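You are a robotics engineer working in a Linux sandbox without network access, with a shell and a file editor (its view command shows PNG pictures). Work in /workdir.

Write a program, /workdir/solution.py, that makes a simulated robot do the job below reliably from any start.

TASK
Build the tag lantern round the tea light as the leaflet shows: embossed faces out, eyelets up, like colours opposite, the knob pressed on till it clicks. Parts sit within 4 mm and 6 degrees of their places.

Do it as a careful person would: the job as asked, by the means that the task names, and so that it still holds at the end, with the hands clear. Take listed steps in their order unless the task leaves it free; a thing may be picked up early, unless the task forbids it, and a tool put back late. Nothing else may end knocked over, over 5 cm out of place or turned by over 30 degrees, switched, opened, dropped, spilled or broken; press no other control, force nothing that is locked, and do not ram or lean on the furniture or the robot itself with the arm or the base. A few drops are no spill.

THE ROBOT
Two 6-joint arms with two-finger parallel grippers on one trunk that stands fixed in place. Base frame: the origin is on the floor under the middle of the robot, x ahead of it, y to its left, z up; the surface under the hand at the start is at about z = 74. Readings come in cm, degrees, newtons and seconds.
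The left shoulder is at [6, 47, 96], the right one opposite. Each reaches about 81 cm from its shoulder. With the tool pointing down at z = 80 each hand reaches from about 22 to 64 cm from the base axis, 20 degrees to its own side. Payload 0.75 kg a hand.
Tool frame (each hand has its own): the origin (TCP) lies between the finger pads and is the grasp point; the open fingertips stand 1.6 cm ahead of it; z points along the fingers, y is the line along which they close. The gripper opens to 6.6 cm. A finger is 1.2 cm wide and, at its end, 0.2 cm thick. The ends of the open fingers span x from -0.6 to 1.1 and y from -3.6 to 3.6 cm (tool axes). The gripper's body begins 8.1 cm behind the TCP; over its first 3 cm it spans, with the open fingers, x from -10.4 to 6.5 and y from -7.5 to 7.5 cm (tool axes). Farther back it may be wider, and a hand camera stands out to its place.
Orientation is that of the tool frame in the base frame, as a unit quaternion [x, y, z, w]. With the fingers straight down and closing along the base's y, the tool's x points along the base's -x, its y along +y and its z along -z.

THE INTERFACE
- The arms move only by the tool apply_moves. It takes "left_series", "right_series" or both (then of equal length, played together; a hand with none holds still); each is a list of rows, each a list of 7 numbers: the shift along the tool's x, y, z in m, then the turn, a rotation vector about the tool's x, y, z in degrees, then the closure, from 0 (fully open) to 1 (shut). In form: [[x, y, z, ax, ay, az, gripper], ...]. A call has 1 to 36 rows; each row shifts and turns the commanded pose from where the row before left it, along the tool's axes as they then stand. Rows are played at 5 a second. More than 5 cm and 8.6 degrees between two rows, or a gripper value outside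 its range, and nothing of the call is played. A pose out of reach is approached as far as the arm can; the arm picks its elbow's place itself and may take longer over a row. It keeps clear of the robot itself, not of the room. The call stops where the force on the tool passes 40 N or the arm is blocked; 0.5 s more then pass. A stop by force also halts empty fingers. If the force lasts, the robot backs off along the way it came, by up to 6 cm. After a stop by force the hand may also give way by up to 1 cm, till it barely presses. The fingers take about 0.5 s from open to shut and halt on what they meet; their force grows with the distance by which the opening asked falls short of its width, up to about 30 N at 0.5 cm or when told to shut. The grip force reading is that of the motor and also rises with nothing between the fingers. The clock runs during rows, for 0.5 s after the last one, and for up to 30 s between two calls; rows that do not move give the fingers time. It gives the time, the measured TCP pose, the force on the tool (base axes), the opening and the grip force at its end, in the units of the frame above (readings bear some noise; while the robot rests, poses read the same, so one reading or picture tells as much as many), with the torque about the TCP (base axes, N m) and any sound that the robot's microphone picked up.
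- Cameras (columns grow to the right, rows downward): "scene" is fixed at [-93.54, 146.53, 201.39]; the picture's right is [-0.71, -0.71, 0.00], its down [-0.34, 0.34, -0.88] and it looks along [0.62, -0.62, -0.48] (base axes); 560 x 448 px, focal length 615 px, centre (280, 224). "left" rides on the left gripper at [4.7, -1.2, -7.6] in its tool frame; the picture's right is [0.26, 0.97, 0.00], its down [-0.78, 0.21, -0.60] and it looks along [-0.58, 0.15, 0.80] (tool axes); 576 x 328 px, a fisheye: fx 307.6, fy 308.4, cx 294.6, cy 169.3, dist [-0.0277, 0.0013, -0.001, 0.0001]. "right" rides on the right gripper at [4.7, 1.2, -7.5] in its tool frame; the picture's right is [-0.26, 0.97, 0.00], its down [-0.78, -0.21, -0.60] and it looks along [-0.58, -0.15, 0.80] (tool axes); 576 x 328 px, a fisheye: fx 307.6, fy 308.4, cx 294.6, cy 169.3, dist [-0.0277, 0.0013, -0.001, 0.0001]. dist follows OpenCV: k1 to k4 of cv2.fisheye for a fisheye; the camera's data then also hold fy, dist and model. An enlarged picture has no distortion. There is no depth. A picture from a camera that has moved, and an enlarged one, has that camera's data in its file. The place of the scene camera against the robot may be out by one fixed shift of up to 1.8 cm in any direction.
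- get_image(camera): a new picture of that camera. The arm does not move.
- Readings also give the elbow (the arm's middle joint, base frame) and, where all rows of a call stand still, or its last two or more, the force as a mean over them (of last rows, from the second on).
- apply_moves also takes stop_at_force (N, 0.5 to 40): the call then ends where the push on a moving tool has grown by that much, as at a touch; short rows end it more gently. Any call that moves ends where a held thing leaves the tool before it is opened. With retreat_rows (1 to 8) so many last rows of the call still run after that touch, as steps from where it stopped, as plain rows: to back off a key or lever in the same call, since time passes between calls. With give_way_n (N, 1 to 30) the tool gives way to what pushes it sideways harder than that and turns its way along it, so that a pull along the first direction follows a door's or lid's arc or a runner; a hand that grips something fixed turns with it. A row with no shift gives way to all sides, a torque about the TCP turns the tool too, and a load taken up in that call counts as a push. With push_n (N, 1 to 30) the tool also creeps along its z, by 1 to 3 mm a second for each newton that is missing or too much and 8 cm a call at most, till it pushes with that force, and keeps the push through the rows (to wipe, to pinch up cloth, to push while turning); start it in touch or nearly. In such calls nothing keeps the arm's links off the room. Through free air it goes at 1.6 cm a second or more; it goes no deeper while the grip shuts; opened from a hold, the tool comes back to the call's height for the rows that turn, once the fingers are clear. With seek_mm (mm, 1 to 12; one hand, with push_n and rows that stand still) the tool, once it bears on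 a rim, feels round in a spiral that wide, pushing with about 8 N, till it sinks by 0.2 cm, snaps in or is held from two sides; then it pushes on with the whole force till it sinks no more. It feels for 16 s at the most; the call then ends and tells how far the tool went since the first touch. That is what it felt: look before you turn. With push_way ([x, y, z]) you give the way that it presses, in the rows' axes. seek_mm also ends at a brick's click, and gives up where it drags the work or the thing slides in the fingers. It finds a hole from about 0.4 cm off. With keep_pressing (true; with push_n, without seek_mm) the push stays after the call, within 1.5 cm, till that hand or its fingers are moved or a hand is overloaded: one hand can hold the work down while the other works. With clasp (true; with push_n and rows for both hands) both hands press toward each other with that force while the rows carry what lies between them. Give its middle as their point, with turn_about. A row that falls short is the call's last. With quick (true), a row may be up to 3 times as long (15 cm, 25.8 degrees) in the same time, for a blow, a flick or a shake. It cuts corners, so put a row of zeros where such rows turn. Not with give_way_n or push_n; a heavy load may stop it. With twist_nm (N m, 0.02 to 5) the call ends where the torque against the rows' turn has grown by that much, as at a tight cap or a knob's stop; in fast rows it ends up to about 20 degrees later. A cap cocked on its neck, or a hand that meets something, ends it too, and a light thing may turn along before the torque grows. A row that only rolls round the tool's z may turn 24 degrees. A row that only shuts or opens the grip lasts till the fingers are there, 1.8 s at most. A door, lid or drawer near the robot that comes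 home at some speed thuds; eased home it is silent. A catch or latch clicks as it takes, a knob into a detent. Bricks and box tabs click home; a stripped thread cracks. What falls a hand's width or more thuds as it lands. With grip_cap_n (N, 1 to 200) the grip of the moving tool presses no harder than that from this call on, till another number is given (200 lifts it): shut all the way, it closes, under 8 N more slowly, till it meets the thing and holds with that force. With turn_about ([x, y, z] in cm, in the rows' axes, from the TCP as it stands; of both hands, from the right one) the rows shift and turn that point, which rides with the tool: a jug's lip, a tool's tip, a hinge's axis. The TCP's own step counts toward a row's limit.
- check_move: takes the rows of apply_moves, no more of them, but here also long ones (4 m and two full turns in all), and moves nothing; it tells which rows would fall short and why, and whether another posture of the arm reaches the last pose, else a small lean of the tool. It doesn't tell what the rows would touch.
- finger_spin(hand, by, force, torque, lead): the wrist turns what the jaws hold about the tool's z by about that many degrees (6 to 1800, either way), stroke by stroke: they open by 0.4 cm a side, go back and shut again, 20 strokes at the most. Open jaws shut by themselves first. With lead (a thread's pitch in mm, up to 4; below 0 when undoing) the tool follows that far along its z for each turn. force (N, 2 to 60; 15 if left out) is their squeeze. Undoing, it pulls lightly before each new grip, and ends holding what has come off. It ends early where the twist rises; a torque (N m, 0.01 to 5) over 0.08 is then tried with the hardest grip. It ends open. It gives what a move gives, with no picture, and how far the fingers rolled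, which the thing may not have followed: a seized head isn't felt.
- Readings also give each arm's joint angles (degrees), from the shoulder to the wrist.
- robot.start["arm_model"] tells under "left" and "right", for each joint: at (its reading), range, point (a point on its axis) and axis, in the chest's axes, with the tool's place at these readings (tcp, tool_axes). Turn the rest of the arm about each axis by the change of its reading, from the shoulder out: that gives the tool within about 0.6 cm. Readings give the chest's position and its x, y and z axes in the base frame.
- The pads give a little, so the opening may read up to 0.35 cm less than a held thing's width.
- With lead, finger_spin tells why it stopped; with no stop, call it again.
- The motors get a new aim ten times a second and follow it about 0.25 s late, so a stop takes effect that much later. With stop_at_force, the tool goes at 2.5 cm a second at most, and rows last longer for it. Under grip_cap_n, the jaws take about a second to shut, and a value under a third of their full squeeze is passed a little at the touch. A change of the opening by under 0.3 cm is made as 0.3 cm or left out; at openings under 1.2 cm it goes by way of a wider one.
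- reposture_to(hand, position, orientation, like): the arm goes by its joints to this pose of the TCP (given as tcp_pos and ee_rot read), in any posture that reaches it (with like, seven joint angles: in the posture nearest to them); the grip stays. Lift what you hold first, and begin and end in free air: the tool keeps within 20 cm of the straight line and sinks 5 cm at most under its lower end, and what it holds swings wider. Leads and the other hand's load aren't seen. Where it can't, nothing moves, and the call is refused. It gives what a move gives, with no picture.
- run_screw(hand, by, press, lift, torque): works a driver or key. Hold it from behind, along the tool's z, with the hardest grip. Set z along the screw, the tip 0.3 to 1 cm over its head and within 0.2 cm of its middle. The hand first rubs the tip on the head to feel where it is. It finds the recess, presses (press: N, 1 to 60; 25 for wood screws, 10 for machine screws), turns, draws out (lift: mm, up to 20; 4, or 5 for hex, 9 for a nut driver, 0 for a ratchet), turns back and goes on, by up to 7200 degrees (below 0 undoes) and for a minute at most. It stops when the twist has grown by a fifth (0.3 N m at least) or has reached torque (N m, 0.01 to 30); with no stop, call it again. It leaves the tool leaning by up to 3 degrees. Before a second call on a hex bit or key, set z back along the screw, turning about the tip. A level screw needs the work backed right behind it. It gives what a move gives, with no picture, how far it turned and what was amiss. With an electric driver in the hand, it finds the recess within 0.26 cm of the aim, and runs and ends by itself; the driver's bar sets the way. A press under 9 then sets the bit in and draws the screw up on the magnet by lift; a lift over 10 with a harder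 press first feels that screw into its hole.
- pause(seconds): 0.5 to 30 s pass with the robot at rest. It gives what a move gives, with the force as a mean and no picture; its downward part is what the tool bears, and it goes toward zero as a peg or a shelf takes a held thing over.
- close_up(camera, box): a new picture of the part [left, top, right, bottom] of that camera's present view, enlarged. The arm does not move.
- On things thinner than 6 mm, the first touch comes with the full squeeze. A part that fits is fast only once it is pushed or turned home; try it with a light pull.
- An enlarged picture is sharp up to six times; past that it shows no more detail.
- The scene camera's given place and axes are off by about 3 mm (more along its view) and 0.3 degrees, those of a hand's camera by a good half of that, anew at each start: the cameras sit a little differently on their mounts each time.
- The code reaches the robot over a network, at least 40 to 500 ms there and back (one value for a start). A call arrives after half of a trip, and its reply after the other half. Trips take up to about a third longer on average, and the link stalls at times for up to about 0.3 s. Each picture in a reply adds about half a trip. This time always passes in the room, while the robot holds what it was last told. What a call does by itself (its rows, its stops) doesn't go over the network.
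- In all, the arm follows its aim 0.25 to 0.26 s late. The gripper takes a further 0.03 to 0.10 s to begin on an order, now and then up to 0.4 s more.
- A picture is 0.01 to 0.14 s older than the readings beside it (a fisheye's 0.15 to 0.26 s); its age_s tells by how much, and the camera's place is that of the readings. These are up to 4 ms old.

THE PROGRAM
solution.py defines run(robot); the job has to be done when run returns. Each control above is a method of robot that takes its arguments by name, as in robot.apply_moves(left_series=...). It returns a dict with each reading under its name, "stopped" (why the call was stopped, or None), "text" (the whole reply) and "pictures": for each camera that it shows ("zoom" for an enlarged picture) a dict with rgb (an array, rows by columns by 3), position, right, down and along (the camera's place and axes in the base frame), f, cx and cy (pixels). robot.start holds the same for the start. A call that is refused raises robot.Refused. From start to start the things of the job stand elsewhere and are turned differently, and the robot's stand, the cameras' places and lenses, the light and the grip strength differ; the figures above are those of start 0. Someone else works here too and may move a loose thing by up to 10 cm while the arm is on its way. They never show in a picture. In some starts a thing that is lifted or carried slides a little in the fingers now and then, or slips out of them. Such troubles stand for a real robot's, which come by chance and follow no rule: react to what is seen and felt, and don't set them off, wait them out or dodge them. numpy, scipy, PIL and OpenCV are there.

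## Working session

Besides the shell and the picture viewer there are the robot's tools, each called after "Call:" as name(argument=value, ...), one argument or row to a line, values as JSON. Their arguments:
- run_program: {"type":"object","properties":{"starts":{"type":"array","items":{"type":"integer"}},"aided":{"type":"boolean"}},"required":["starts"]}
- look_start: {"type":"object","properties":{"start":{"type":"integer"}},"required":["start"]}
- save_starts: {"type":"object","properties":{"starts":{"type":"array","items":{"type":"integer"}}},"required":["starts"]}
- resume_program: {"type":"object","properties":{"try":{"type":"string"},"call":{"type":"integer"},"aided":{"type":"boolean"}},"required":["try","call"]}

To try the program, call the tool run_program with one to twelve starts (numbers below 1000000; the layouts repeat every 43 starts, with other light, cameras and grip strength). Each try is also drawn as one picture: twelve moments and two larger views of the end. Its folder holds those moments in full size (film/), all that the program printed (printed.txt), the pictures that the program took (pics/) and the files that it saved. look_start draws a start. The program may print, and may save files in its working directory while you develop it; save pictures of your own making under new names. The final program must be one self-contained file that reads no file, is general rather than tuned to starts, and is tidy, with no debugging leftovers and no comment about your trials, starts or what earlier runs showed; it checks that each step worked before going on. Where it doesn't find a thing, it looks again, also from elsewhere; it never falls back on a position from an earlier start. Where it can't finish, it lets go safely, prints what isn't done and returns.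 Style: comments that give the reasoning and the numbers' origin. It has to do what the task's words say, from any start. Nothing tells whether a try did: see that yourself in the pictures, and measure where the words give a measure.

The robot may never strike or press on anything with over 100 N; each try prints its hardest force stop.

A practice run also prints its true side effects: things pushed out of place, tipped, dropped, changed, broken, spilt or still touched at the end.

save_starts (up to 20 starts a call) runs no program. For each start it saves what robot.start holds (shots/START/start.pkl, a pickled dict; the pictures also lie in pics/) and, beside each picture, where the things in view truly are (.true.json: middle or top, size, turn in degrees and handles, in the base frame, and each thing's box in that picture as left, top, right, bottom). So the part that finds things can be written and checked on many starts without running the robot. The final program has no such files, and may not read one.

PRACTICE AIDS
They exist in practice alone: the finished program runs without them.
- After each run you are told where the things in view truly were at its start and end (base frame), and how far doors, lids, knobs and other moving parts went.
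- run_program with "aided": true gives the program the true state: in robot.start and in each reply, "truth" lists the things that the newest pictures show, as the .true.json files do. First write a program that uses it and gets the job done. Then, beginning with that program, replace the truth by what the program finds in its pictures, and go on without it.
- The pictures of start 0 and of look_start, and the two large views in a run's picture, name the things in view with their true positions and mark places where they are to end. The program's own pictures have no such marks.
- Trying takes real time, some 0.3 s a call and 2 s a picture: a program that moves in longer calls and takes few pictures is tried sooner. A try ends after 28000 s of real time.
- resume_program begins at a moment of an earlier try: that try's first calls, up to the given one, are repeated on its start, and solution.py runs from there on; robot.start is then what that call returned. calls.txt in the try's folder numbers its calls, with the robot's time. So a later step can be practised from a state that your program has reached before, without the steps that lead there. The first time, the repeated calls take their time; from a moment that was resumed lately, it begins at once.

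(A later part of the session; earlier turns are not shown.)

```bash
cd /workdir && cat src/p55_survey.py
```

```text
# ======================================================================================
# The survey: the arms' offsets, and where the parts lie.
# ======================================================================================

GRID_STEP = 0.5
GRID = np.stack(np.meshgrid(np.arange(24, 68, GRID_STEP), np.arange(-62, 54, GRID_STEP), indexing="ij"), -1)


def patches(views, test, width, heights, known=()):
    """A map of the table: how much each place looks like a patch of that colour and width."""
    total, count = np.zeros((2, GRID[..., 0].size))
    for view, z in itertools.product(views, heights):
        points = np.c_[GRID.reshape(-1, 2), np.full(len(total), z)]
        seen = view.sees(points, known)
        if seen.any():
            total[seen] += test(view.colours(view.project(points[seen])))
            count[seen] += 1
    share = (total / (count + 0.3 * len(heights))).reshape(GRID.shape[:2])
    inner, outer = (cv2.blur(share, (2 * int(size / GRID_STEP / 2) + 1,) * 2) for size in (0.8 * width, width + 5))
    return inner - outer


def peaks(score, count, least=0.1):
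    """The best places on a map, 4 cm or more apart."""
    score, found = score.copy(), []
    while len(found) < count and score.max() > least:
        found.append(GRID[np.unravel_index(score.argmax(), score.shape)])
        score[np.linalg.norm(GRID - found[-1], axis=-1) < 4] = 0
    return found


def board_pose(score, places):
    """The pose of a board that puts all its places on high spots of a map."""
    best = -np.inf, None
    for yaw in range(-30, 31, 2):
        steps = np.round(np.array(places) @ turn([0, 0, yaw])[:2, :2].T / GRID_STEP).astype(int)
        total = sum(np.roll(np.sqrt(score.clip(0)), -step, (0, 1)) for step in steps)
        if total.max() > best[0]:
            best = total.max(), upright([*GRID[np.unravel_index(total.argmax(), total.shape)], BOARD_Z], yaw)
    return best[1]


def axis_turns(tilts, apart):
    """Turns that tilt the z axis by these angles, in directions about `apart` degrees from each other."""
    return [turn(tilt * heading(way)) for tilt in tilts
            for way in np.linspace(0, 360, max(1, round(360 * np.sin(tilt * RAD) / apart)), endpoint=False)]


# How a loose part shows from afar (colour, width, height), and how it may lie: the height of its
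# origin over the ground and the doubt of that, the turns to try and the doubt of the tilt round each.
Look = collections.namedtuple("Look", "test width height origin depth turns tilt")
QUARTER = [turn([0, 0, yaw]) for yaw in range(0, 90, 15)]
LOOKS = {FOOT: Look(is_dark_wood, 10, 76.0, FOOT_HEIGHT, 1.2, QUARTER, 3),
         FRAME: Look(is_dark_wood, 9, 76.3, 0.7, 0.6, QUARTER, 6),
         ROOF: Look(is_red_copper, 8, 76.5, 1.3, 0.6, QUARTER, 7),
         TEA_LIGHT: Look(is_cream, 3.8, 76.0, 0.2, 0.4, axis_turns((0, 20), 20), 7),
         KNOB: Look(is_jet, 2, 75.6, 1.05, 0.25, axis_turns(range(0, 181, 30), 30), 10)}
ENOUGH_SUPPORT = 0.55


class Survey(Cell):
    def __init__(self, robot):
        super().__init__(robot)
        self.foot, self.tea_light = Body(np.eye(4), FOOT, name="foot"), Body(np.eye(4), TEA_LIGHT, name="tea light")
        self.frame, self.roof = Body(np.eye(4), FRAME, name="frame"), Body(np.eye(4), ROOF, name="roof")
        self.knob = Body(np.eye(4), KNOB, name="knob")
        self.posts, self.tags = [], []

    def survey(self):
        # Until the parts are known, the hands keep above all that may stand on the table.
        unknown = Body(np.eye(4), make_blocks(((25, 70), (-55, 45), (70, 90)), ((63, 90), (-30, 30), (70, 102))))
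        self.furniture.append(unknown)
        self.calibrate()
        left, right = self.overlook(self.left), self.overlook(self.right)
        self.posts = self.find_board(self.left, left, POST_BOARD, POST_PLACES, {POST: is_jet})
        self.tags = self.find_board(self.right, right, TAG_BOARD, TAG_PLACES, {PINK_TAG: is_pink, TEAL_TAG: is_teal})
        # The leaflet leans back from about 19 cm behind the tag board's middle; the table begins 20 cm before it.
        x = self.tags[0].parent.at[0]
        leaflet = np.vstack([box_corners((x + front, x + 45), (-60, 30), (z,)) for front, z in ((17, 74), (23, 101))])
        self.furniture.append(Body(np.eye(4), Shape().solid(leaflet, edges=False)))
        self.furniture.remove(unknown)
        self.table_front = x - 19
        self.find(self.left, self.frame, left)
        self.find(self.left, self.tea_light, left)
        self.find(self.right, self.roof, right)

    def park(self, arm):
        side = np.sign(arm.shoulder[1])
        self.travel(arm, tool([32, 40 * side, 105], -20 * side))

    def calibrate(self):
        """Each joint truly stands some degrees off its reading. Both hands look at the foot from
        three sides; the offsets are those under which it is one foot, lying flat on the table."""
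        for _ in range(3):
            sightings = []
            for arm in (self.left, self.right):
                arm.offsets, arm.doubt = np.zeros(6), RAW_DOUBT
            for arm in (self.left, self.right):
                self.park(self.other(arm))
                for slant, swing in ((35, 0), (50, 25), (40, -25)):
                    self.sight_foot(arm, slant, swing, bool(sightings))
                    sightings.append((arm, arm.joints(), inverse(self.foot.T) @ arm.hand.world))
                    misfit = self.solve_offsets(sightings)
            # If the foot was moved meanwhile, the sightings don't agree.
            if misfit < 4:
                self.left.doubt = self.right.doubt = HAND_DOUBT
                self.things.append(self.foot)
                return
        raise Trouble("the arms' offsets could not be measured")

    def sight_foot(self, arm, slant, swing, known):
        """Lays the foot on a picture, with the hand taken to be where it is believed."""
        spots = [self.foot.at] * known + [np.array([x, y, 76.0]) for x, y in ((46, -3), (42, 8), (42, -14), (55, -3))]
        for spot in spots:
            points = spot + square_stack((6, 0))
            self.travel(arm, self.viewpoint(arm, points, 30, slant, [bearing(spot - arm.shoulder) + swing], sight=[]), 3)
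            look = LOOKS[FOOT]
            score = patches([self.overview(arm)], look.test, look.width, [look.height])
            for place in peaks(score * (np.abs(GRID[..., 1]) < 22), 2):
                if self.examine(arm, self.foot, place)[0] > ENOUGH_SUPPORT:
                    return
        raise Trouble("the foot is nowhere to be seen")

    def solve_offsets(self, sightings):
        """Fits the offsets and the foot's place; returns the largest misfit, in units of the usual one."""
        def foot_at(x):
            return upright([x[12], x[13], TABLE_Z + FOOT_HEIGHT], x[14])

        def misfits(x):
            found = []
            for arm, joints, from_foot in sightings:
                hand = arm.kinematics.forward(joints + (x[:6] if arm is self.left else x[6:12]))
                quarter = 90 * np.round((yaw_of(hand @ inverse(from_foot)) - x[14]) / 90)
                found.append(difference(hand, foot_at(x) @ upright((0, 0, 0), quarter) @ from_foot))
            return np.r_[(np.array(found) / [0.2, 0.2, 0.3, 0.3, 0.3, 0.3]).ravel(), x[:12] / 4]

        fit = least_squares(misfits, np.r_[self.left.offsets, self.right.offsets, self.foot.at[:2], yaw_of(self.foot.T)])
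        self.left.offsets, self.right.offsets, self.foot.T = fit.x[:6], fit.x[6:12], foot_at(fit.x)
        return np.abs(fit.fun).max()

    def overview(self, arm):
        """The camera's whole view; the hands count as a little larger than they are, lest they pass for parts."""
        view = self.picture(arm)
        own = Body(arm.hand.T, make_hand(round(arm.reading("opening"), 1), 0.3))
        view.blockers = [own] + [Body(T, shape) for shape, T in self.other(arm).bodies()]
        return view

    def overlook(self, arm, again=0):
        """Three views of the arm's half of the table; each time `again`, from other places."""
        side, views = np.sign(arm.shoulder[1]), []
        self.park(self.other(arm))
        for y, swing in ((13, 0), (27, 0), (41, -15)) if again % 2 == 0 else ((8, -25), (22, 20), (46, -30)):
            x = 34 + 6 * again
            self.travel(arm, tool((x, y * side, 101), swing * side, -12 + 8 * again * (abs(y) < 15)), 3)
            views.append(self.overview(arm))
        return views

    def find_board(self, arm, views, shape, places, kinds):
        """Finds a board by the four parts that stand on it, and returns those."""
        for again in range(1, 4):
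            maps = {kind: patches(views, test, 2, (78, 80.5, 83)) for kind, test in kinds.items()}
            board = Body(board_pose(sum(maps.values()), places), shape, doubt=(0.7, 0.7, 0.02, 0.05, 0.05, 3), name="board")
            parts = []
            for x, y in places:
                near = np.linalg.norm(GRID - apply(board.T, [x, y, 0])[:2], axis=-1) < 1.5
                kind = max(maps, key=lambda kind: maps[kind][near].sum())
                parts.append(Body(upright((x, y, 0), 180), kind, board, name="post" if kind is POST else "tag"))
            self.things += [board] + parts
            points = np.vstack([apply(part.world, part.shape.corners) for part in parts])
            self.park(self.other(arm))
            self.travel(arm, self.viewpoint(arm, points, 34, 45, [yaw_of(board.T)], sight=[]), 3)
            fit = Fit([self.picture(arm, points, 2)], parts, [board]).search().run()
            if min(fit.support(part)[0] for part in parts) > 0.25:
                return parts
            del self.things[-5:]
            views = self.overlook(arm, again % 3)
        raise Trouble(f"the {parts[0].name}s are nowhere to be seen")

    def ground(self, place):
        """The height of the table or board at a place."""
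        boards = [body for body in self.things if body.name == "board"]
        on_board = any(np.abs(apply(inverse(board.T), [*place[:2], 0])[:2]).max() < 13 for board in boards)
        return BOARD_Z if on_board else TABLE_Z

    def examine(self, arm, part, place):
        """Lays a part, turned every way it may lie, on an enlarged picture of a place."""
        look = LOOKS[part.shape]
        half = 0.6 * look.width
        view = self.picture(arm, np.r_[place, look.height] + square_stack((half, -1), (half, 2)), 1.5)
        part.parent = None
        return self.try_turns([view], part, [*place, self.ground(place) + look.origin]), view

    def try_turns(self, views, part, at):
        look, tries = LOOKS[part.shape], []
        part.doubt = np.array([0.7, 0.7, look.depth, look.tilt, look.tilt, 6])
        for R in look.turns:
            part.T = pose(at, R)
            share, count = Fit(views, [part], [part]).search().search(0.4).polish((5, 3)).support()
            tries.append((share * ramp(count, 10, 40), part.T))
        share, part.T = max(tries, key=lambda tried: tried[0])
        return share

    def find(self, arm, part, views=None):
        """Finds a loose part: first its colour from afar, then its edges from two sides."""
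        look = LOOKS[part.shape]
        if part in self.things:
            self.things.remove(part)
        for again in range(3):
            views = views if views and not again else self.overlook(arm, again)
            score = patches(views, look.test, look.width, [look.height], self.things)
            if part is not self.foot:
                score[np.linalg.norm(GRID - self.foot.at[:2], axis=-1) < 6] = 0
            for place in peaks(score, 3):
                if self.inspect(arm, part, place):
                    self.things.append(part)
                    return
        raise Trouble(f"the {part.name} is nowhere to be seen")

    def inspect(self, arm, part, place):
        look = LOOKS[part.shape]
        points = np.r_[place, look.height] + square_stack((0.4 * look.width, 0))
        radial, sight = bearing(points[0] - arm.shoulder), [(body.shape, body.world) for body in self.things]
        self.park(self.other(arm))
        # The part may reach 7 cm above the table, and so may others that are yet to be found.
        low = [(make_blocks(((20, 70), (-62, 50), (70, 81))), np.eye(4))]
        distance = 15 + look.width
        self.travel(arm, self.viewpoint(arm, points, distance, 35, [radial + 25], low, sight), 3)
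        share, first = self.examine(arm, part, place)
        if share < 0.8 * ENOUGH_SUPPORT:
            return False
        self.travel(arm, self.viewpoint(arm, points, distance, 55, [radial - 25], low, sight), 3)
        second = self.picture(arm, apply(part.world, part.shape.corners), 1.5)
        Fit([second], [part], [arm.hand]).search(1.5).search(0.4)
        self.try_turns([first, second], part, part.at)
        fit = Fit([first, second], [part], [part, first.camera.parent, arm.hand]).search(0.3).polish()
        return fit.support()[0] > ENOUGH_SUPPORT
```

```bash
cd /workdir && cat src/p60_job.py src/p70_build.py
```

```text
# ======================================================================================
# Grips and seats. A grip is the tool's pose in the part's frame.
# ======================================================================================

def tips(at, toward, lean, roll=0.0):
    """The tool's pose with the fingers' ends, 1.6 cm beyond the TCP, at a point."""
    return tool(at, toward, lean, roll) @ pose([0, 0, -1.6])


def low_tips(at, toward, lean):
    """The same for the fingers' lower corners, 0.6 cm beside their middles."""
    return tips(at + 0.6 * np.sin(lean * RAD) * UP, toward, lean)


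def foot_grips():
    """One finger in the recess, the other against a side or, if need be, a corner."""
    for side, lean, way in itertools.product(range(0, 360, 45), (0, 15, 30, 40), (90, -90)):
        outside = 5.0 if side % 90 == 0 else 7.0
        middle = heading(side) * (outside + 1.9) / 2 - (RECESS_DEPTH - 0.05) * UP
        yield (lean / 40) ** 2 + (side % 90 > 0), low_tips(middle, side + way, lean), outside - 1.9


def tea_light_grips():
    for toward, lean in itertools.product(range(0, 360, 20), (0, 15, 30, 45)):
        yield abs(lean - 15) / 40, low_tips(0.85 * UP, toward, lean), 3.8


def post_grips():
    """The more the hand leans, the lower it must grip for its camera to see the post's lower end."""
    for toward, (lean, height) in itertools.product(range(0, 360, 90), ((10, 8.5), (20, 6.2), (30, 4.7), (40, 3.7))):
        yield abs(lean - 20) / 40, tool(height * UP, toward, lean), 1.6


def tag_grips():
    """By the faces, near the top, so that the fingers end between the posts."""
    for toward, lean, roll in itertools.product((90, -90), (0, 10, 20, 30), (0, 180)):
        if lean or not roll:
            yield lean / 30, tips((TAG_HEIGHT - 2.3) * UP + heading(toward) * lean / 40, toward, lean, roll), 0.2


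def frame_grips():
    """Across one of the four bars."""
    for side, lean, way in itertools.product(range(0, 360, 90), (0, 15, 30, 40), (90, -90)):
        middle = 3.35 * heading(side) + heading(side + way) * lean / 60 + 0.25 * UP
        yield abs(lean - 15) / 50, low_tips(middle, side + way, lean), 2.3


def roof_grips():
    """By the cupola."""
    for toward, lean in itertools.product(range(0, 360, 90), (0, 10, 20, 30, 40)):
        yield lean / 50, low_tips(2.2 * UP, toward, lean), 2.85


def knob_grips():
    """Across the ball, square to its axis; the fingers end 0.6 cm past its middle."""
    for toward, lean in itertools.product(range(0, 360, 20), range(0, 181, 15)):
        yield lean / 90, tool(0.2 * UP, toward, lean) @ pose([0, 0, -1.0]), 2.0


def entering(seat, low, height, inset=0.0, tilt=0.0):
    """A part's pose on the way to its seat. Its point `low` is `height` above its place and drawn
    `inset` toward the middle, and the part is tilted so that this point goes in first."""
    outward = np.sign(low) * [1, 1, 0]
    return seat @ pose(low - inset * outward + height * UP, turn(np.cross(UP, outward) * tilt)) @ pose(-low)


def spun(T, step):
    return [T @ upright((0, 0, 0), yaw) for yaw in range(0, 360, step)]


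def in_view(arm, points):
    local = apply(inverse(arm.camera.world), points)
    pixels = project(arm.lens, local)
    return points[(local[:, 2] > 1) & ((pixels > 6) & (pixels < HAND_PICTURE - 6)).all(1)]


def outline(*bodies):
    return np.vstack([apply(body.world, body.shape.dots) for body in bodies])


class Lost(Trouble):
    """A part isn't where it was thought to be."""


# ======================================================================================
# Handling: taking a part, measuring it over its seat, letting go.
# ======================================================================================

class Hands(Survey):
    def __init__(self, robot):
        super().__init__(robot)
        self.built = [self.foot]

    def plan(self, arm, part, grips, seats, rise, play):
        """The grip, its width and the seat that suit best. `seats` lists (cost, pose); the part
        must come from `rise` above its seat, and the fingers open by `play` beyond its width."""
        def options():
            for cost, grip, width in grips:
                T = part.world @ grip
                opening = round(min(width + play, 6.5), 1)
                taking = [(T, opening), (T @ pose([0, 0, -6]), opening), (shifted(T, 4 * UP), round(width, 1))]
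                for more, seat in seats:
                    loose = round(min(width + 1.2, 6.5), 1)
                    leaving = [(seat @ grip, loose), (seat @ grip @ pose([0, 0, -5]), loose),
                               (shifted(seat @ grip, rise * UP), round(width, 1))]
                    yield cost + more, taking + leaving, grip, width, opening, seat

        best = self.choose(arm, options(), self.obstacles(arm, [part]))
        if best is None:
            raise Trouble(f"no grip on the {part.name} is free and within reach")
        return best

    def take(self, arm, part, grip, width, opening):
        """Comes at a part along the fingers, looking twice on the way, and shuts them on it."""
        arm.grip(opening)
        self.travel(arm, part.world @ grip @ pose([0, 0, -6]))
        on_board = part.parent is not None and part.parent.name == "board"
        views, free = [], [part, part.parent] if on_board else [part]
        part.doubt = np.array([0.05, 0.05, 0.02, 0.7, 0.7, 1.5] if on_board else [0.3, 0.3, 0.15, 2, 2, 3])
        for back in (2.5, None):
            for view in views:
                view.camera.parent.attach(arm.hand)  # so short a move is read well enough to join the views
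            views.append(self.picture(arm, in_view(arm, outline(part)), 1.2))
            fit = Fit(views, [part], free + [arm.hand])
            fit.run() if back else fit.search(0.3).polish()
            if fit.support()[0] < 0.35:
                raise Lost(f"the {part.name} isn't where it was")
            arm.correct(arm.hand.T)
            arm.line(part.world @ grip @ pose([0, 0, -(back or 0)]))
        arm.settle(part.world @ grip, 0.1)
        if not width - 0.5 < arm.grip(0) < width + 0.35:
            raise Lost(f"the fingers missed the {part.name}")
        arm.hold(part, grip)

    def lift(self, arm, way=UP):
        """Straight out of a holder, where the part may still rub, and on into the free."""
        arm.line(shifted(arm.pose(), 2.4 * way), step=0.8, free=False)
        arm.line(shifted(arm.pose(), 1.6 * UP))

    def let_go(self, arm, parent, width):
        part, arm.held = arm.held, None
        part.attach(parent)
        arm.grip(min(width + 1.2, 6.5))
        arm.line(arm.pose() @ pose([0, 0, -5]), step=1.0)

    def pictures(self, arm, focus):
        """Two enlarged pictures: the focus with what surrounds it, and the focus alone."""
        wide = outline(*self.built, *[arm.held for arm in (self.left, self.right) if arm.held])
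        wide = np.vstack([focus, wide[np.linalg.norm(wide - focus.mean(0), axis=1) < 9]])
        return [self.picture(arm, points) for points in (in_view(arm, wide), in_view(arm, focus)) if len(points) > 1]

    def watch(self, arm, focus, slant, azimuths, stations, clear):
        """Sends the other hand to look at the focus, out of the way of this one's `stations`."""
        other = self.other(arm)
        extra = arm.bodies() + [body for T in stations for body in arm.bodies(arm.posture(T))]
        sight = [(body.shape, body.world) for body in self.things if body not in clear] + arm.bodies()[:2]
        self.travel(other, self.viewpoint(other, focus, 20, slant, azimuths, extra, sight))

    def side_views(self, other, focus):
        """Pictures by the watching hand, with its pose laid on the lantern."""
        views = self.pictures(other, focus)
        Fit(views, self.built, [other.hand]).search(1.6).run()
        other.correct(other.hand.T)
        return views

    def measure(self, arm, base, focus, earlier=()):
        """Finds the held part against the `base` that is to take it, in the pictures of both hands."""
        held, side = arm.held, self.side_views(self.other(arm), focus) + list(earlier)
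        own = self.pictures(arm, focus)
        views, observers = own + side, list(dict.fromkeys(view.camera.parent for view in side))
        if own:
            Fit(own, [held], [arm.pads]).run()
        Fit(views, self.built + [held], [arm.hand]).search(1.3).search(0.4)
        Fit(views, [held], [arm.pads]).search(0.7).polish()
        loose = [body for body in base if body is not self.foot]
        fit = Fit(views, base + [held], [arm.pads, arm.hand] + observers + loose).polish((6, 4, 3, 3))
        arm.correct(arm.hand.T)
        return fit


# ======================================================================================
# Building the lantern.
# ======================================================================================

# How a part goes in. `low` is its point that enters first and `depth` how far that goes below the rim;
# `funnel` lists waypoints (height of `low` over the rim, inset, tilt), of which the first is
# where it is measured last. The other hand watches at `slant` from the vertical. Afterwards the
# part has `play` (cm and degrees, as a body's doubt) in its seat.
Joint = collections.namedtuple("Joint", "grips low depth funnel slant play")

# A corner that is drawn in finds the hole even when 2 mm off; pushed to the wall, it guides the rest.
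JOINTS = {
    TEA_LIGHT: Joint(tea_light_grips, (1.9, 0, 0), RECESS_DEPTH,
                     [(0.3, 0.15, 10), (-0.18, 0.15, 10), (-0.2, -0.1, 10), (-0.45, -0.1, 2), (-0.7, 0, 0)],
                     60, (0.05, 0.05, 0.02, 0.3, 0.3, 0)),
    POST: Joint(post_grips, (0.8, 0.8, 0), SOCKET_DEPTH,
                [(0.3, 0.25, 8), (-0.25, 0.25, 8), (-0.3, -0.1, 8), (-0.6, -0.12, 5), (-1.1, -0.12, 1), (-1.9, -0.1, 0)],
                58, (0.02, 0.02, 0.02, 0.5, 0.5, 0.7)),
    PINK_TAG: Joint(tag_grips, (0, 0, 0), POST_LENGTH - SOCKET_DEPTH, [(0.25, 0, 0), (-0.9, 0, 0)],
                    55, (0.04, 0.06, 0.02, 0.4, 0.3, 0.5)),
    FRAME: Joint(frame_grips, (0, 0, 0), PIN_LENGTH, [(0.25, 0, 0), (-1.05, 0, 0)],
                 70, (0.15, 0.15, 0.03, 0.3, 0.3, 1.0)),
    ROOF: Joint(roof_grips, (2.1, 2.1, -SPIGOT_DEPTH), SPIGOT_DEPTH,
                [(0.3, 0.25, 4), (-0.2, 0.25, 4), (-0.25, -0.1, 4), (-0.6, -0.1, 1), (-1.25, 0, 0)],
                70, (0.15, 0.15, 0.03, 0.3, 0.3, 1.5)),
    KNOB: Joint(knob_grips, (0, 0, -1.1), 0.55, [(0.25, 0, 0), (-0.5, 0, 0)], 75, (0.03, 0.03, 0.03, 0.5, 0.5, 0)),
}
JOINTS[TEAL_TAG] = JOINTS[PINK_TAG]


class Builder(Hands):
    def build(self):
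        self.survey()
        self.bring_foot_near()
        self.set_tea_light()
        self.set_posts()
        self.set_tags()

    def building_place(self):
        """Where both arms reach every side of the lantern: near the table's front, a little to the
        right, since the right arm must stand upright over the tags. The way there must be free."""
        foot = self.foot
        others = [(body.shape, body.world) for body in self.things if body is not foot]
        need = min(1.0, self.room([(FOOT, foot.T)], others, -9) - 0.1)
        front = max(35.0, self.table_front + 6)
        places = [foot.T] + [upright((front + dx, y, foot.at[2]), yaw_of(foot.T) + wrap(yaw - yaw_of(foot.T), 90))
                             for dx, y, yaw in itertools.product((0, 2, 4, 7, 10), range(-7, 5), (-5, 10, 25))]

        def cost(T):
            return (((max(T[0, 3], front) - front) / 2.5) ** 2 + ((T[1, 3] + 6) / 3) ** 2
                    + (wrap(yaw_of(T) - 10, 90) / 15) ** 2 - 0.7 * (T is foot.T))

        for T in sorted(places, key=cost):
            if all(self.room([(FOOT, between(foot.T, T, part))], others, need) >= need for part in np.linspace(1, 0.1, 10)):
                return T
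        return foot.T

    def bring_foot_near(self):
        foot = self.foot
        for _ in range(5):
            goal = self.building_place()
            if goal is foot.T:
                return
            seats = [(4 * (1 - part), between(foot.T, goal, part)) for part in (1, 0.5)]
            try:
                arm = self.right
                grip, width, opening, seat = self.plan(arm, foot, foot_grips(), seats, 4, 1.5)
            except Trouble:
                arm = self.left
                grip, width, opening, seat = self.plan(arm, foot, foot_grips(), seats, 4, 1.5)
            self.park(self.other(arm))
            try:
                self.take(arm, foot, grip, width, opening)
                arm.line(seat @ grip, step=1.0, free=False)
                self.let_go(arm, None, width)
                self.check_foot(arm)
            except Lost as trouble:
                print(f"{trouble}; looking for it")
                self.back_off(arm)
                self.sight_foot(arm, 35, 0, True)
                self.check_foot(arm)

    def back_off(self, arm):
        if arm.reading("opening") < 6:
            arm.grip(min(arm.reading("opening") + 1.5, 6.5))
        arm.line(arm.pose() @ pose([0, 0, -4]), step=1.0, free=False)

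    def check_foot(self, arm):
        """Looks where the foot now stands; it always lies flat on the table."""
        foot = self.foot
        foot.T = upright([*foot.at[:2], TABLE_Z + FOOT_HEIGHT], yaw_of(foot.T))
        foot.doubt = np.array([0.8, 0.8, 0, 0, 0, 4])
        self.travel(arm, self.viewpoint(arm, outline(foot), 26, 40, sight=[]))
        fit = Fit([self.picture(arm, outline(foot), 2.5)], [foot], [foot, arm.hand]).search().run()
        if fit.support()[0] < ENOUGH_SUPPORT:
            raise Lost("the foot isn't where it was")

    def set_tea_light(self):
        self.fit(self.left, self.tea_light, self.foot, spun(pose(-RECESS_DEPTH * UP), 20), [self.foot])

    def set_posts(self):
        """The far sockets come first, so that no post stands in the hand's way."""
        shoulder = self.left.shoulder
        sockets = sorted(CORNERS, key=lambda corner: -np.linalg.norm(apply(self.foot.T, corner) - shoulder))
        for post, corner in zip(sorted(self.posts, key=lambda post: post.at[1]), sockets):
            if post not in self.built:
                self.fit(self.left, post, self.foot, spun(pose(corner - SOCKET_DEPTH * UP), 90), [self.foot])

    def set_tags(self):
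        """Pink first, as in the leaflet. The second of a colour goes opposite the first."""
        sides = [0, 90, 180, 270]
        for kind in (PINK_TAG, TEAL_TAG):
            allowed = sides
            pair = [tag for tag in self.tags if tag.shape is kind]
            for tag in sorted(pair, key=lambda tag: -np.linalg.norm(tag.at - self.right.shoulder)):
                if tag not in self.built:
                    self.fit(self.right, tag, self.foot, [upright(PITCH * heading(side), side) for side in allowed], self.posts)
                side = round(yaw_of(tag.T) / 90) % 4 * 90
                sides, allowed = [other for other in sides if other != side], [(side + 180) % 360]

    def fit(self, arm, part, parent, seats, base):
        """Brings a part to one of its `seats`, which are given in the frame of the `parent`."""
        joint = JOINTS[part.shape]
        for _ in range(3):
            self.park(self.other(arm))
            offers = [(0, parent.world @ seat) for seat in seats]
            grip, width, opening, chosen = self.plan(arm, part, joint.grips(), offers, joint.depth + 2, 1.8)
            seat = Body(inverse(parent.world) @ chosen, parent=parent)
            try:
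                self.take(arm, part, grip, width, opening)
            except Lost as trouble:
                print(f"{trouble}; looking for it")
                self.back_off(arm)
                self.find(arm, part)
                continue
            self.lift(arm)
            near = [body for body in base if np.linalg.norm((body.at - seat.at)[:2]) < 5]
            self.insert(arm, joint, seat, near)
            self.let_go(arm, parent, width)
            if self.confirm(arm, part, seat):
                part.T, part.doubt = seat.T, np.array(joint.play, float)
                self.built.append(part)
                return
        raise Trouble(f"the {part.name} won't stay in its place")

    def aim(self, seat, base):
        """The seat's pose; posts lean a little in their sockets, and what goes on them must follow their tops."""
        posts = [post for post in base if post.shape is POST]
        if not posts:
            return seat.world
        tops = np.array([apply(post.T, POST_LENGTH * UP)[:2] for post in posts]) @ [1, 1j]
        sockets = np.array([PITCH * np.sign(post.T[:2, 3]) for post in posts]) @ [1, 1j]
        shift, yaw = tops.mean() - sockets.mean(), np.angle(np.vdot(sockets - sockets.mean(), tops - tops.mean()))
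        return self.foot.world @ pose(seat.T[:3, 3] + [shift.real, shift.imag, 0], turn([0, 0, yaw / RAD]) @ seat.T[:3, :3])

    def insert(self, arm, joint, seat, base):
        part = arm.held
        # The corner toward the shoulder goes in first: that tilt brings the wrist nearer.
        low = min((turn([0, 0, yaw]) @ joint.low for yaw in range(0, 360, 90)),
                  key=lambda point: np.linalg.norm(apply(seat.world, point) - arm.shoulder))
        low[np.abs(low) < 1e-6] = 0
        (height, inset, tilt), *funnel = [(joint.depth + over, *rest) for over, *rest in joint.funnel]
        pins = PIN_LENGTH * (part.name == "tag")

        def station(*point):
            return arm.carrying(entering(self.aim(seat, base), low, *point))

        self.travel(arm, station(height + pins + 2.2))
        arm.line(station(height + pins + 0.9, inset, tilt))
        focus = self.focus(part, seat, joint)
        stations = [station(height, inset, tilt), station(0), station(height + 4)]
        self.watch(arm, focus, joint.slant, None, stations, [self.foot])
        for _ in range(5):
            self.measure(arm, base, focus)
            arm.line(station(height, inset, tilt))
            arm.settle(station(height, inset, tilt), 0.06, point=apply(arm.pads.T @ part.T, low))
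            self.measure(arm, base, focus)
            arm.settle(station(height, inset, tilt), 0.05, point=apply(arm.pads.T @ part.T, low))
            arm.line(*[station(*point) for point in funnel], step=0.25, free=False)
            reached = apply(inverse(seat.world) @ part.world, low)[2] - low[2]
            if reached < (joint.depth + max(funnel[-1][0], 0)) / 2 - 0.05:
                if funnel[-1][0] > 0:
                    arm.line(station(0.2), step=0.6, free=False)
                return
            arm.line(shifted(arm.pose(), (height + 0.3 - reached) * UP), step=0.5, free=False)
        raise Trouble(f"the {part.name} won't go in")

    def focus(self, part, seat, joint):
        """Points round the rim that the part must pass."""
        rim = joint.low[2] + joint.depth
        wide = {"tag": (0.8, 3.9), "frame": (3.9, 3.9), "roof": (4.0, 4.0), "tea light": (2.2, 2.2)}.get(part.name, (1.4, 1.4))
        return apply(seat.world, box_corners((-wide[0], wide[0]), (-wide[1], wide[1]), (rim + 0.05, rim + 2.2)))

    def confirm(self, arm, part, seat):
        """Whether the part, let go, sits within 3 mm and 4 degrees of its seat."""
        other, points = self.other(arm), outline(part)
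        views = self.side_views(other, points) + self.pictures(arm, points)
        part.doubt = np.array([0.25, 0.25, 0.25, 2.5, 2.5, 2.5])
        Fit(views, [part], [part]).run()
        fit = Fit(views, self.built + [part], [part, arm.hand, other.hand]).polish()
        miss = inverse(seat.world) @ part.world
        yaw = 0 if part.shape in (TEA_LIGHT, KNOB) else yaw_of(miss)
        return fit.support(part)[0] > 0.35 and np.linalg.norm(miss[:3, 3]) < 0.3 and max(tilt_of(miss), abs(yaw)) < 4
```

```bash
cd /workdir && cat dev/dev.py dev/load.py dev/ed.py dev/truths.py mont.py
```

```text
"""instrumentation for the src program"""
from load import *
import load, io, traceback, os
LOG=open('log.txt','w'); CALLS=open('moves.txt','w'); NC=[0]; T0=time.time(); TRUTH={}; NSAVE=[0]; SAVE=[True]
def log(*a): print('%4d %4.0fs'%(NC[0],time.time()-T0),*a,file=LOG,flush=True)
def save(name,ims,cols=None,sc=1.):
    if not SAVE[0]: return
    NSAVE[0]+=1; sheet(ims,cols or min(len(ims),4),sc,out='v%04d_%03d_%s.jpg'%(NC[0],NSAVE[0],name.replace(' ','')))
_call=Link.call
def call(self,control,**kw):
    NC[0]+=1; r=_call(self,control,**kw)
    for t in r.get('truth') or []:
        L=TRUTH.setdefault(t['name'],[]); L[:]=[u for u in L if ('post' in t['name'] or 'tag' in t['name']) and 'board' not in t['name'] and np.linalg.norm(np.subtract(u['centre'],t['centre']))>2]+[t]
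    if 'time_s' in r:
        side='left' if 'left_series' in kw else 'right'
        print(NC[0],control,side,len(kw.get(side+'_series',[])),{k:v for k,v in kw.items() if 'series' not in k},'t',r['time_s'],r[side+'_tcp_pos'],'q',r[side+'_joint angles'],'F',r[side+'_contact_force'],'op',r[side+'_opening'],'STOP '+str(r['stopped']) if r['stopped'] else '',[l for l in r['text'].split('\n') if not l.startswith(('time_s','left_','right_','chest','truth','left joints allow','right joints allow'))],file=CALLS,flush=True)
    return r
Link.call=call
MID={'foot':-1.1,'tea light':1.8,'frame':.5,'roof':1.575,'knob':0,'post':6.7,'tag':5.4}
def err(part):
    key={'post':'grooved','tag':'pierced','roof':'copper'}.get(part.name,part.name); c=apply(part.world,[0,0,MID[part.name]])
    ts=[t for n,L in TRUTH.items() if key in n for t in L]
    s='%s at %s yaw %.0f tilt %.1f'%(part.name,c,yaw_of(part.world),tilt_of(part.world))
    if not ts: return s
    t=min(ts,key=lambda t:np.linalg.norm(c-t['centre']))
    return s+' | err %s yaw %.0f true tilt %s'%(c-t['centre'],wrap(yaw_of(part.world)-t['yaw'],90),t['tilt'])
def after(cls,name):
    def deco(g):
        f=getattr(cls,name)
        def w(self,*a,**k):
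            r=f(self,*a,**k); g(self,r,*a,**k); return r
        setattr(cls,name,w)
    return deco
LAST=[None]
@after(Fit,'polish')
def _(self,r,*a,**k): LAST[0]=self
def show(name,F=None,sc=1.):
    F=F or LAST[0]; save(name,[overlay(v,F.targets) for v in F.views],sc=sc)
@after(Survey,'examine')
def _(self,r,arm,part,place,*a): log('  examine',part.name,place,'share %.2f'%r[0]); save('ex_'+part.name,[overlay(r[1],[part])])
@after(Survey,'solve_offsets')
def _(self,r,s):
    if len(s)==6: log('offsets',self.left.offsets,self.right.offsets,'misfit %.1f'%r,err(self.foot))
@after(Survey,'inspect')
def _(self,r,arm,part,place): log('inspect',r,np.array(LAST[0].support()),err(part)); show('in_'+part.name)
@after(Survey,'find_board')
def _(self,r,*a): log('board',[round(LAST[0].support(p)[0],2) for p in r],err(r[0]),err(r[-1])); show('board')
@after(Survey,'overlook')
def _(self,r,*a): save('over',[v.rgb[::-1,::-1,::-1].astype('u1') for v in r])
SEAT=[None]
def before(cls,name):
    def deco(g):
        f=getattr(cls,name)
        def w(self,*a,**k):
            g(self,*a,**k); return f(self,*a,**k)
        setattr(cls,name,w)
    return deco
def grip_text(G):
    z=G[:3,2]; return 'lean %.0f toward %.0f x %s'%(np.arccos(-z[2])/RAD,bearing(z),G[:3,0])
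@after(Hands,'plan')
def _(self,r,arm,part,*a): log('plan',arm.side,part.name,'pick',grip_text(part.world@r[0]),'seat',grip_text(r[3]@r[0]),r[3][:3,3],'q',arm.posture(part.world@r[0]).round(),arm.posture(r[3]@r[0]).round())
@after(Hands,'take')
def _(self,r,arm,part,*a): log('took',np.array(LAST[0].support()),'open',arm.reading('opening'),'F',arm.reading('contact_force'),err(part))
@before(Arm,'settle')
def _(self,T,within=0,*a,**k):
    if within==.1: show('take'); log('  at grip',np.array(LAST[0].support()),err(LAST[0].targets[0]))
@after(Arm,'settle')
def _(self,r,T,within=0,tries=0,point=(0,0,0)): log('  settled',(apply(self.pose(),point)-apply(T,point))*10,'mm')
@before(Builder,'insert')
def _(self,arm,joint,seat,base): SEAT[0]=(seat,base,joint,arm.held)
def rel(self):
    seat,base,joint,part=SEAT[0]; e=inverse(self.aim(seat,base))@part.world
    return 'rel %s %s'%(e[:3,3]-[0,0,joint.depth],turn_of(e).round(1))
@after(Hands,'measure')
def _(self,F,arm,base,*a):
    log('  measure',rel(self),'sup',[round(F.support(b)[0],2) for b in F.targets],'pads',arm.pads.T[:3,3],turn_of(arm.pads.T).round(1),'tops',[(apply(b.T,POST_LENGTH*UP)[:2]-PITCH*np.sign(b.T[:2,3])).round(2).tolist() for b in base if b.shape is POST]); show('m_'+arm.held.name,F)
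@after(Arm,'line')
def _(self,r,*poses,**k):
    if k.get('free',True)==False: log('  touchy line miss',difference(self.pose(),poses[-1]),'F',self.reading('contact_force'),r['stopped'] or '')
@after(Builder,'confirm')
def _(self,r,arm,part,seat):
    e=inverse(seat.world)@part.world; log('confirm',r,e[:3,3],turn_of(e).round(1),np.array(LAST[0].support(part)),err(part)); show('c_'+part.name)
@after(Builder,'check_foot')
def _(self,r,arm): log('foot',np.array(LAST[0].support()),err(self.foot))
@after(Builder,'building_place')
def _(self,r): log('place',r[:2,3],round(yaw_of(r)),r is self.foot.T)
@after(Builder,'fit')
def _(self,r,arm,part,*a): checkpoint(self,'%02d'%len(self.built))
SHAPES={k:v for k,v in vars(load).items() if isinstance(v,Shape)}
class P(pickle.Pickler):
    def persistent_id(self,o):
        if isinstance(o,Link): return 'link'
        if isinstance(o,Shape):
            for k,v in SHAPES.items():
                if v is o: return k
def checkpoint(cell,name):
    with open(f'cp_{name}.pkl','wb') as f: P(f).dump((NC[0],cell))
    log('== checkpoint',name)
def restore(robot,path):
    link=Link(robot)
    class U(pickle.Unpickler):
        def persistent_load(self,k): return link if k=='link' else SHAPES[k]
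    NC[0],cell=U(open(path,'rb')).load(); return cell
import glob,pickle,sys,time
for _f in sorted(glob.glob('/workdir/src/p*.py')): exec(compile(open(_f).read(),_f,'exec'))
np.set_printoptions(precision=2,suppress=True,linewidth=170)
def overlay(view,bodies,gamma=.7,hand=False):
    im=(np.clip(view.rgb[:,:,::-1]/255,0,1)**gamma*255).astype('u1').copy()
    for b in bodies:
        e=Edges(view,b,bodies,[],most=600)
        if not e.count: continue
        m,w=nearest_edge(e,3)
        for u,mm,ww in zip(e.pixels,m,w):
            col=(0,255,0) if abs(mm)<1.6 and ww>.25 else (0,0,255)
            cv2.circle(im,(int((u[0]-.5)*16),int((u[1]-.5)*16)),13,col,-1,cv2.LINE_AA,4)
    if hand:
        for b in view.blockers:
            for c in (b.shape.corners[:32],b.shape.corners[32:64]) if len(b.shape.corners)>100 and b.name in('left','right') else ():
                P=apply(b.world,c); H=ConvexHull(c)
                S=np.vstack([P[s[i]]+np.linspace(0,1,30)[:,None]*(P[s[(i+1)%3]]-P[s[i]]) for s in H.simplices for i in range(3)])
                S=S[(S-view.camera.at)@view.camera.world[:3,2]>.3]
                for u in view.project(S):
                    if abs(u).max()<2000: cv2.circle(im,(int(u[0]),int(u[1])),1,(255,255,0),-1)
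    return im
def sheet(ims,cols=3,sc=1.,out='/tmp/a.png',names=None):
    ims=[cv2.resize(i,None,fx=sc,fy=sc,interpolation=cv2.INTER_AREA if sc<1 else cv2.INTER_CUBIC) if sc!=1 else i for i in ims]
    h=max(i.shape[0] for i in ims); w=max(i.shape[1] for i in ims); rows=(len(ims)+cols-1)//cols
    M=np.zeros((rows*h,cols*w,3),np.uint8)
    for k,i in enumerate(ims):
        r,c=divmod(k,cols); M[r*h:r*h+i.shape[0],c*w:c*w+i.shape[1]]=i
        cv2.putText(M,str(names[k] if names else k),(c*w+3,r*h+13),0,0.45,(0,255,255),1)
    cv2.imwrite(out,M)
def campose(p): return pose(p['position'],np.array([p['right'],p['down'],p['along']]).T)
def sub(f,a,b,n=1):
    f='/workdir/src/'+f if '/' not in f else f
    s=open(f).read(); assert s.count(a)>=1,(f,a); assert n==0 or s.count(a)==1,('many',f,a); open(f,'w').write(s.replace(a,b))
import json,glob,numpy as np
def alltruth(start):
    d={}
    for f in glob.glob(f'/workdir/shots/{start}/pics/*.true.json'):
        x=json.load(open(f)); x=x if isinstance(x,list) else x.get('things',x)
        for t in x: d[(t['name'],tuple(t['centre']))]=t
    return list(d.values())
if __name__=='__main__':
    for nm in ('foot','tea','frame','copper','knob','grooved','pierced','leaflet','board'):
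        A=np.array([t['centre']+[t['tilt']] for s in range(32) for t in alltruth(s) if nm in t['name'] and not (nm=='leaflet' and t['centre'][1]>50)])
        print(nm,len(A),A.min(0),A.max(0))
    print({t['name'] for s in range(32) for t in alltruth(s)})
import sys, cv2, numpy as np
# usage: mont.py out cols scale files...
out, cols, sc = sys.argv[1], int(sys.argv[2]), float(sys.argv[3])
ims=[cv2.imread(f) for f in sys.argv[4:]]
ims=[cv2.resize(i,None,fx=sc,fy=sc,interpolation=cv2.INTER_AREA if sc<1 else cv2.INTER_CUBIC) for i in ims]
h=max(i.shape[0] for i in ims); w=max(i.shape[1] for i in ims)
rows=(len(ims)+cols-1)//cols
M=np.zeros((rows*h,cols*w,3),np.uint8)
for k,i in enumerate(ims):
    r,c=divmod(k,cols); M[r*h:r*h+i.shape[0],c*w:c*w+i.shape[1]]=i
    cv2.putText(M,sys.argv[4+k].split('/')[-1][:-4],(c*w+3,r*h+12),0,0.4,(0,255,255),1)
cv2.imwrite(out,M)
```

```bash
cd /workdir && cat runs/023_start7/log.txt | cut -c1-220; echo ======; tail -60 runs/023_start10/log.txt | cut -c1-220
```

```text
   4    4s   examine foot [36.5 -3. ] share 0.33
   5    5s   examine foot [33. -5.] share 0.96
   8    9s   examine foot [34.5 -1. ] share 0.95
  11   12s   examine foot [35.5 -1.5] share 0.94
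  15   17s   examine foot [35.5 -2.5] share 0.91
  18   21s   examine foot [35.  -2.5] share 0.95
  21   24s   examine foot [36. -2.] share 0.94
  21   24s offsets [ 0.01  0.1  -0.49 -1.75  0.98  3.05] [ 0.53  0.83 -0.44 -1.24 -1.23 -2.98] misfit 0.8 foot at [35.41 -1.86 75.1 ] yaw 36 tilt 0.0 | err [0.51 0.34 0.  ] yaw 1 true tilt 0
  38   42s board [0.87, 0.76, 0.75, 0.87] post at [48.84 17.98 81.47] yaw -179 tilt 0.1 | err [ 0.34  0.48 -0.03] yaw 1 true tilt 0 post at [48.66 35.98 81.46] yaw -179 tilt 0.1 | err [ 0.16  0.48 -0.04] yaw 1 true tilt 
  41   46s board [0.87, 0.61, 0.88, 0.53] tag at [ 44.28 -32.36  80.19] yaw -175 tilt 0.0 | err [ 0.88 -0.16 -0.01] yaw 1 true tilt 90 tag at [ 49.37 -20.91  80.18] yaw -175 tilt 0.0 | err [ 0.67 -0.11 -0.02] yaw 1 true 
  44   49s   examine frame [40.5 39. ] share 0.92
  46   53s inspect True [  0.92 520.  ] frame at [41.31 40.12 75.49] yaw 4 tilt 12.6 | err [ 0.11  0.42 -0.01] yaw 0 true tilt 12
  50   57s   examine tea light [47.5 13. ] share 0.85
  52   60s inspect True [  0.8 140. ] tea light at [47.76 12.72 76.16] yaw 4 tilt 18.1 | err [ 0.56  0.42 -0.14] yaw 3 true tilt 19
  55   64s   examine roof [ 34.  -16.5] share 0.84
  57   67s inspect True [  0.84 520.  ] roof at [ 34.09 -16.01  77.3 ] yaw 23 tilt 2.2 | err [ 0.49  0.29 -0.2 ] yaw 1 true tilt 2
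  57   67s place [35. -4.] 10 False
  57   67s plan right foot pick lean 0 toward 0 x [-0.81 -0.59  0.  ] seat lean 0 toward 0 x [-0.98 -0.17  0.  ] [35.  -4.  76.2] q [60. 52. 60.  1. 68. 27.] [58. 50. 64.  1. 67. 52.]
  64   72s   at grip [  0.95 438.  ] foot at [35.45 -1.87 75.07] yaw 36 tilt 0.2 | err [ 0.55  0.33 -0.03] yaw 1 true tilt 0
  64   72s   settled [-0.02  0.45 -0.93] mm
  65   73s took [  0.33 437.  ] open 2.93 F [2.9, 4.2, 4.6] foot at [35.46 -1.78 74.95] yaw 36 tilt 0.1 | err [ 0.46  0.42 -0.15] yaw 1 true tilt 0
  66   75s   touchy line miss [-0.3   0.26 -0.18  0.12  0.1   1.23] F [4.8, 8.7, 0.4] 
  70   78s foot [  0.92 260.  ] foot at [34.8  -3.67 75.1 ] yaw 11 tilt 0.0 | err [0.6  0.43 0.  ] yaw 0 true tilt 0
  70   78s place [34.8  -3.67] 11 True
  71   80s plan left tea light pick lean 28 toward 59 x [-0.88 -0.3  -0.37] seat lean 15 toward -109 x [ 0.31  0.91 -0.26] [34.8  -3.67 75.7 ] q [ 49.  58.  55. -25.  77.  77.] [ 56.  52.  62.  16.  57. -63.]
  78   87s   at grip [  0.57 139.  ] tea light at [47.72 12.89 76.24] yaw 4 tilt 18.4 | err [ 0.52  0.59 -0.06] yaw 3 true tilt 19
  80   87s   settled [-0.63 -0.37 -0.52] mm
  81   88s took [  0.48 140.  ] open 3.65 F [0.9, -0.5, 0.7] tea light at [47.75 12.9  76.21] yaw 4 tilt 18.6 | err [ 0.55  0.6  -0.09] yaw 3 true tilt 18
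  82   90s   touchy line miss [-0.27  0.39 -0.95  1.14  0.68  0.51] F [6.5, -7.3, -3.5] 
  90  101s   measure rel [-0.3  -0.25  1.  ] [8.3 0.6 0.1] sup [0.94, 0.64] pads [-0.05  0.03 -0.09] [ 0.7  0.5 -0.3] tops []
  98  106s   settled [-0.15  0.37  0.29] mm
 102  110s   measure rel [-0.05  0.11  0.67] [ 9.8  0.1 -0.1] sup [0.95, 0.59] pads [-0.05  0.03 -0.1 ] [ 0.9  0.6 -0.4] tops []
 104  112s   settled [ 0.42 -0.2   0.44] mm
 105  115s   touchy line miss [-0.04 -0.14  0.31 -0.22 -0.2  -0.1 ] F [-5.5, 7.0, 4.2] 
 111  119s confirm True [0.08 0.03 0.07] [-0.5 -0.   0.3] [  0.83 198.  ] tea light at [34.79 -3.76 77.57] yaw -128 tilt 0.5 | err [0.59 0.44 0.07] yaw 4 true tilt 0
 111  119s == checkpoint 02
 112  120s plan left post pick lean 20 toward 0 x [-0.94 -0.01 -0.34] seat lean 20 toward -79 x [-0.18  0.92 -0.34] [38.5  -6.15 74.6 ] q [ 39.  34.  92. -18.  40.  50.] [ 56.  53.  56.  11.  52. -30.]
 113  122s Traceback (most recent call last):
  File "solution.py", line 5, in run
    c=Builder(robot); c.build()
                      ~~~~~~~^^
  File "/workdir/src/p70_build.py", line 38, in build
    self.set_posts()
    ~~~~~~~~~~~~~~^^
  File "/workdir/src/p70_build.py", line 109, in set_posts
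    self.fit(self.left, post, self.foot, spun(pose(corner - SOCKET_DEPTH * UP), 90), [self.foot])
    ~~~~~~~~^^^^^^^^^^^^^^^^^^^^^^^^^^^^^^^^^^^^^^^^^^^^^^^^^^^^^^^^^^^^^^^^^^^^^^^^^^^^^^^^^^^^^
  File "/workdir/dev/dev.py", line 31, in w
    r=f(self,*a,**k); g(self,r,*a,**k); return r
  File "/workdir/src/p70_build.py", line 132, in fit
    self.take(arm, part, grip, width, opening)
    ~~~~~~~~~^^^^^^^^^^^^^^^^^^^^^^^^^^^^^^^^^
  File "/workdir/dev/dev.py", line 31, in w
    r=f(self,*a,**k); g(self,r,*a,**k); return r
  File "/workdir/src/p60_job.py", line 118, in take
    self.travel(arm, part.world @ grip @ pose([0, 0, -6]))
    ~~~~~~~~~~~^^^^^^^^^^^^^^^^^^^^^^^^^^^^^^^^^^^^^^^^^^^
  File "/workdir/src/p50_cell.py", line 111, in travel
    raise Trouble(f"the {arm.side} arm has no free way to {np.round(T[:3, 3])}")
load.Trouble: the left arm has no free way to [47. 18. 87.]

======
  96   96s inspect False [ 0.3 70. ] tea light at [68.2  13.88 75.78] yaw 2 tilt 24.6 | err [28.7  -1.42 -0.82] yaw 23 true tilt 0
 100  100s   examine tea light [39. 15.] share 0.96
 102  102s inspect True [  0.81 135.  ] tea light at [38.91 15.18 76.55] yaw -0 tilt 0.6 | err [-0.59 -0.12 -0.05] yaw 21 true tilt 0
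 103  103s plan left tea light pick lean 14 toward -81 x [-0.17  0.95 -0.25] seat lean 15 toward -80 x [-0.16  0.95 -0.26] [35.46 -6.14 75.7 ] q [ 38.  31. 104.  19.  34. -54.] [ 58.  54.  58.   9.  54. -25.]
 109  106s   at grip [  0.53 108.  ] tea light at [38.91 15.06 76.52] yaw 1 tilt 1.0 | err [-0.59 -0.24 -0.08] yaw 22 true tilt 0
 110  106s   settled [-0.41 -0.27 -0.7 ] mm
 111  107s took [  0.08 106.  ] open 3.65 F [1.6, 0.1, 1.3] tea light at [38.81 15.11 76.36] yaw 0 tilt 1.1 | err [-0.69 -0.19 -0.24] yaw 21 true tilt 0
 112  108s   touchy line miss [-0.18  0.12 -0.3   0.38  0.43 -0.16] F [-0.3, 0.6, -4.0] 
 120  118s   measure rel [0.37 0.47 1.29] [-8.8 -0.9  0.6] sup [0.96, 0.57] pads [-0.05  0.12 -0.39] [-0.8  0.6  0.2] tops []
 129  123s   settled [ 0.18  1.48 -0.9 ] mm
 133  126s   measure rel [-0.01  0.03  0.52] [-9.6 -0.2 -0.1] sup [0.97, 0.57] pads [-0.05  0.11 -0.41] [-0.9  0.5  0.2] tops []
 136  128s   settled [-0.21 -0.22  0.21] mm
 137  130s   touchy line miss [ 0.11 -0.06  0.46 -0.27 -0.48 -0.29] F [-4.6, 7.2, 4.4] 
 138  131s   touchy line miss [ 0.12  0.03  0.17  0.2  -0.34 -0.  ] F [4.7, -4.8, -3.3] 
 142  133s   measure rel [ 0.19 -0.13  0.77] [-0.6 -0.6 -0.2] sup [0.96, 0.5] pads [-0.04  0.13 -0.38] [-0.7  0.1  0.1] tops []
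 151  138s   settled [-0.06 -0.53  0.38] mm
 155  141s   measure rel [ 0.01 -0.13  0.67] [-9.5 -0.2  0. ] sup [0.96, 0.59] pads [-0.05  0.11 -0.4 ] [-0.8  0.6  0.1] tops []
 161  144s   settled [-0.3   0.04 -0.47] mm
 162  146s   touchy line miss [ 0.18  0.06  0.48 -0.3  -0.21  0.13] F [-6.7, 10.3, 5.0] 
 163  147s   touchy line miss [ 0.05  0.1  -0.23  0.26 -0.23  0.06] F [4.1, -5.3, -3.3] 
 167  150s   measure rel [0.21 0.02 0.38] [-0.3 -0.4  0.4] sup [0.98, 0.45] pads [-0.04  0.12 -0.38] [-0.8  0.2  0.1] tops []
 171  152s   settled [ 0.28 -0.36  0.23] mm
 175  155s   measure rel [ 0.01 -0.1   0.66] [-9.8  0.1 -0.1] sup [0.97, 0.59] pads [-0.04  0.12 -0.4 ] [-0.8  0.6  0. ] tops []
 175  155s   settled [0.12 0.25 0.4 ] mm
 176  158s   touchy line miss [ 0.11 -0.09  0.51 -0.35 -0.19 -0.21] F [-5.1, 9.6, 3.3] 
 177  158s   touchy line miss [ 0.2  -0.11  0.26 -0.43 -0.71 -0.05] F [2.7, -3.7, -4.0] 
 181  161s   measure rel [ 0.29 -0.2   0.85] [-1.1 -0.8 -0.2] sup [0.96, 0.56] pads [-0.03  0.13 -0.4 ] [-0.6  0.3 -0.1] tops []
 190  166s   settled [-0.47  1.11 -0.63] mm
 194  169s   measure rel [-0.02  0.    0.6 ] [-9.5 -0.   0.2] sup [0.96, 0.58] pads [-0.04  0.12 -0.4 ] [-0.8  0.6 -0.1] tops []
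 200  172s   settled [ 0.46  0.4  -0.13] mm
 201  174s   touchy line miss [ 0.15 -0.04  0.49 -0.35 -0.33 -0.12] F [-5.6, 9.5, 2.9] 
 202  175s   touchy line miss [-0.04  0.01  0.05 -0.07 -0.12 -0.13] F [1.7, -1.5, -4.2] 
 206  178s   measure rel [ 0.04 -0.05  0.63] [-0.7 -0.3 -0.1] sup [0.97, 0.55] pads [-0.03  0.13 -0.39] [-0.6  0.2 -0.2] tops []
 215  182s   settled [-0.63 -0.35  0.69] mm
 219  185s   measure rel [-0.05 -0.14  0.74] [-9.8  0.1  0. ] sup [0.97, 0.57] pads [-0.04  0.11 -0.39] [-0.8  0.7 -0.1] tops []
 224  188s   settled [-0.1   0.15  0.21] mm
 225  190s   touchy line miss [ 0.18 -0.09  0.51 -0.37 -0.3  -0.05] F [-3.1, 6.7, 2.6] 
 226  191s   touchy line miss [-0.09  0.03 -0.06 -0.08  0.07  0.01] F [1.0, -1.8, -3.6] 
 226  191s Traceback (most recent call last):
  File "solution.py", line 5, in run
    c=Builder(robot); c.build()
                      ~~~~~~~^^
  File "/workdir/src/p70_build.py", line 37, in build
    self.set_tea_light()
    ~~~~~~~~~~~~~~~~~~^^
  File "/workdir/src/p70_build.py", line 101, in set_tea_light
    self.fit(self.left, self.tea_light, self.foot, spun(pose(-RECESS_DEPTH * UP), 20), [self.foot])
    ~~~~~~~~^^^^^^^^^^^^^^^^^^^^^^^^^^^^^^^^^^^^^^^^^^^^^^^^^^^^^^^^^^^^^^^^^^^^^^^^^^^^^^^^^^^^^^^
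  File "/workdir/dev/dev.py", line 31, in w
    r=f(self,*a,**k); g(self,r,*a,**k); return r
  File "/workdir/src/p70_build.py", line 140, in fit
    self.insert(arm, joint, seat, near)
    ~~~~~~~~~~~^^^^^^^^^^^^^^^^^^^^^^^^
  File "/workdir/dev/dev.py", line 55, in w
    g(self,*a,**k); return f(self,*a,**k)
                           ~^^^^^^^^^^^^^
  File "/workdir/src/p70_build.py", line 188, in insert
    raise Trouble(f"the {part.name} won't go in")
load.Trouble: the tea light won't go in
```

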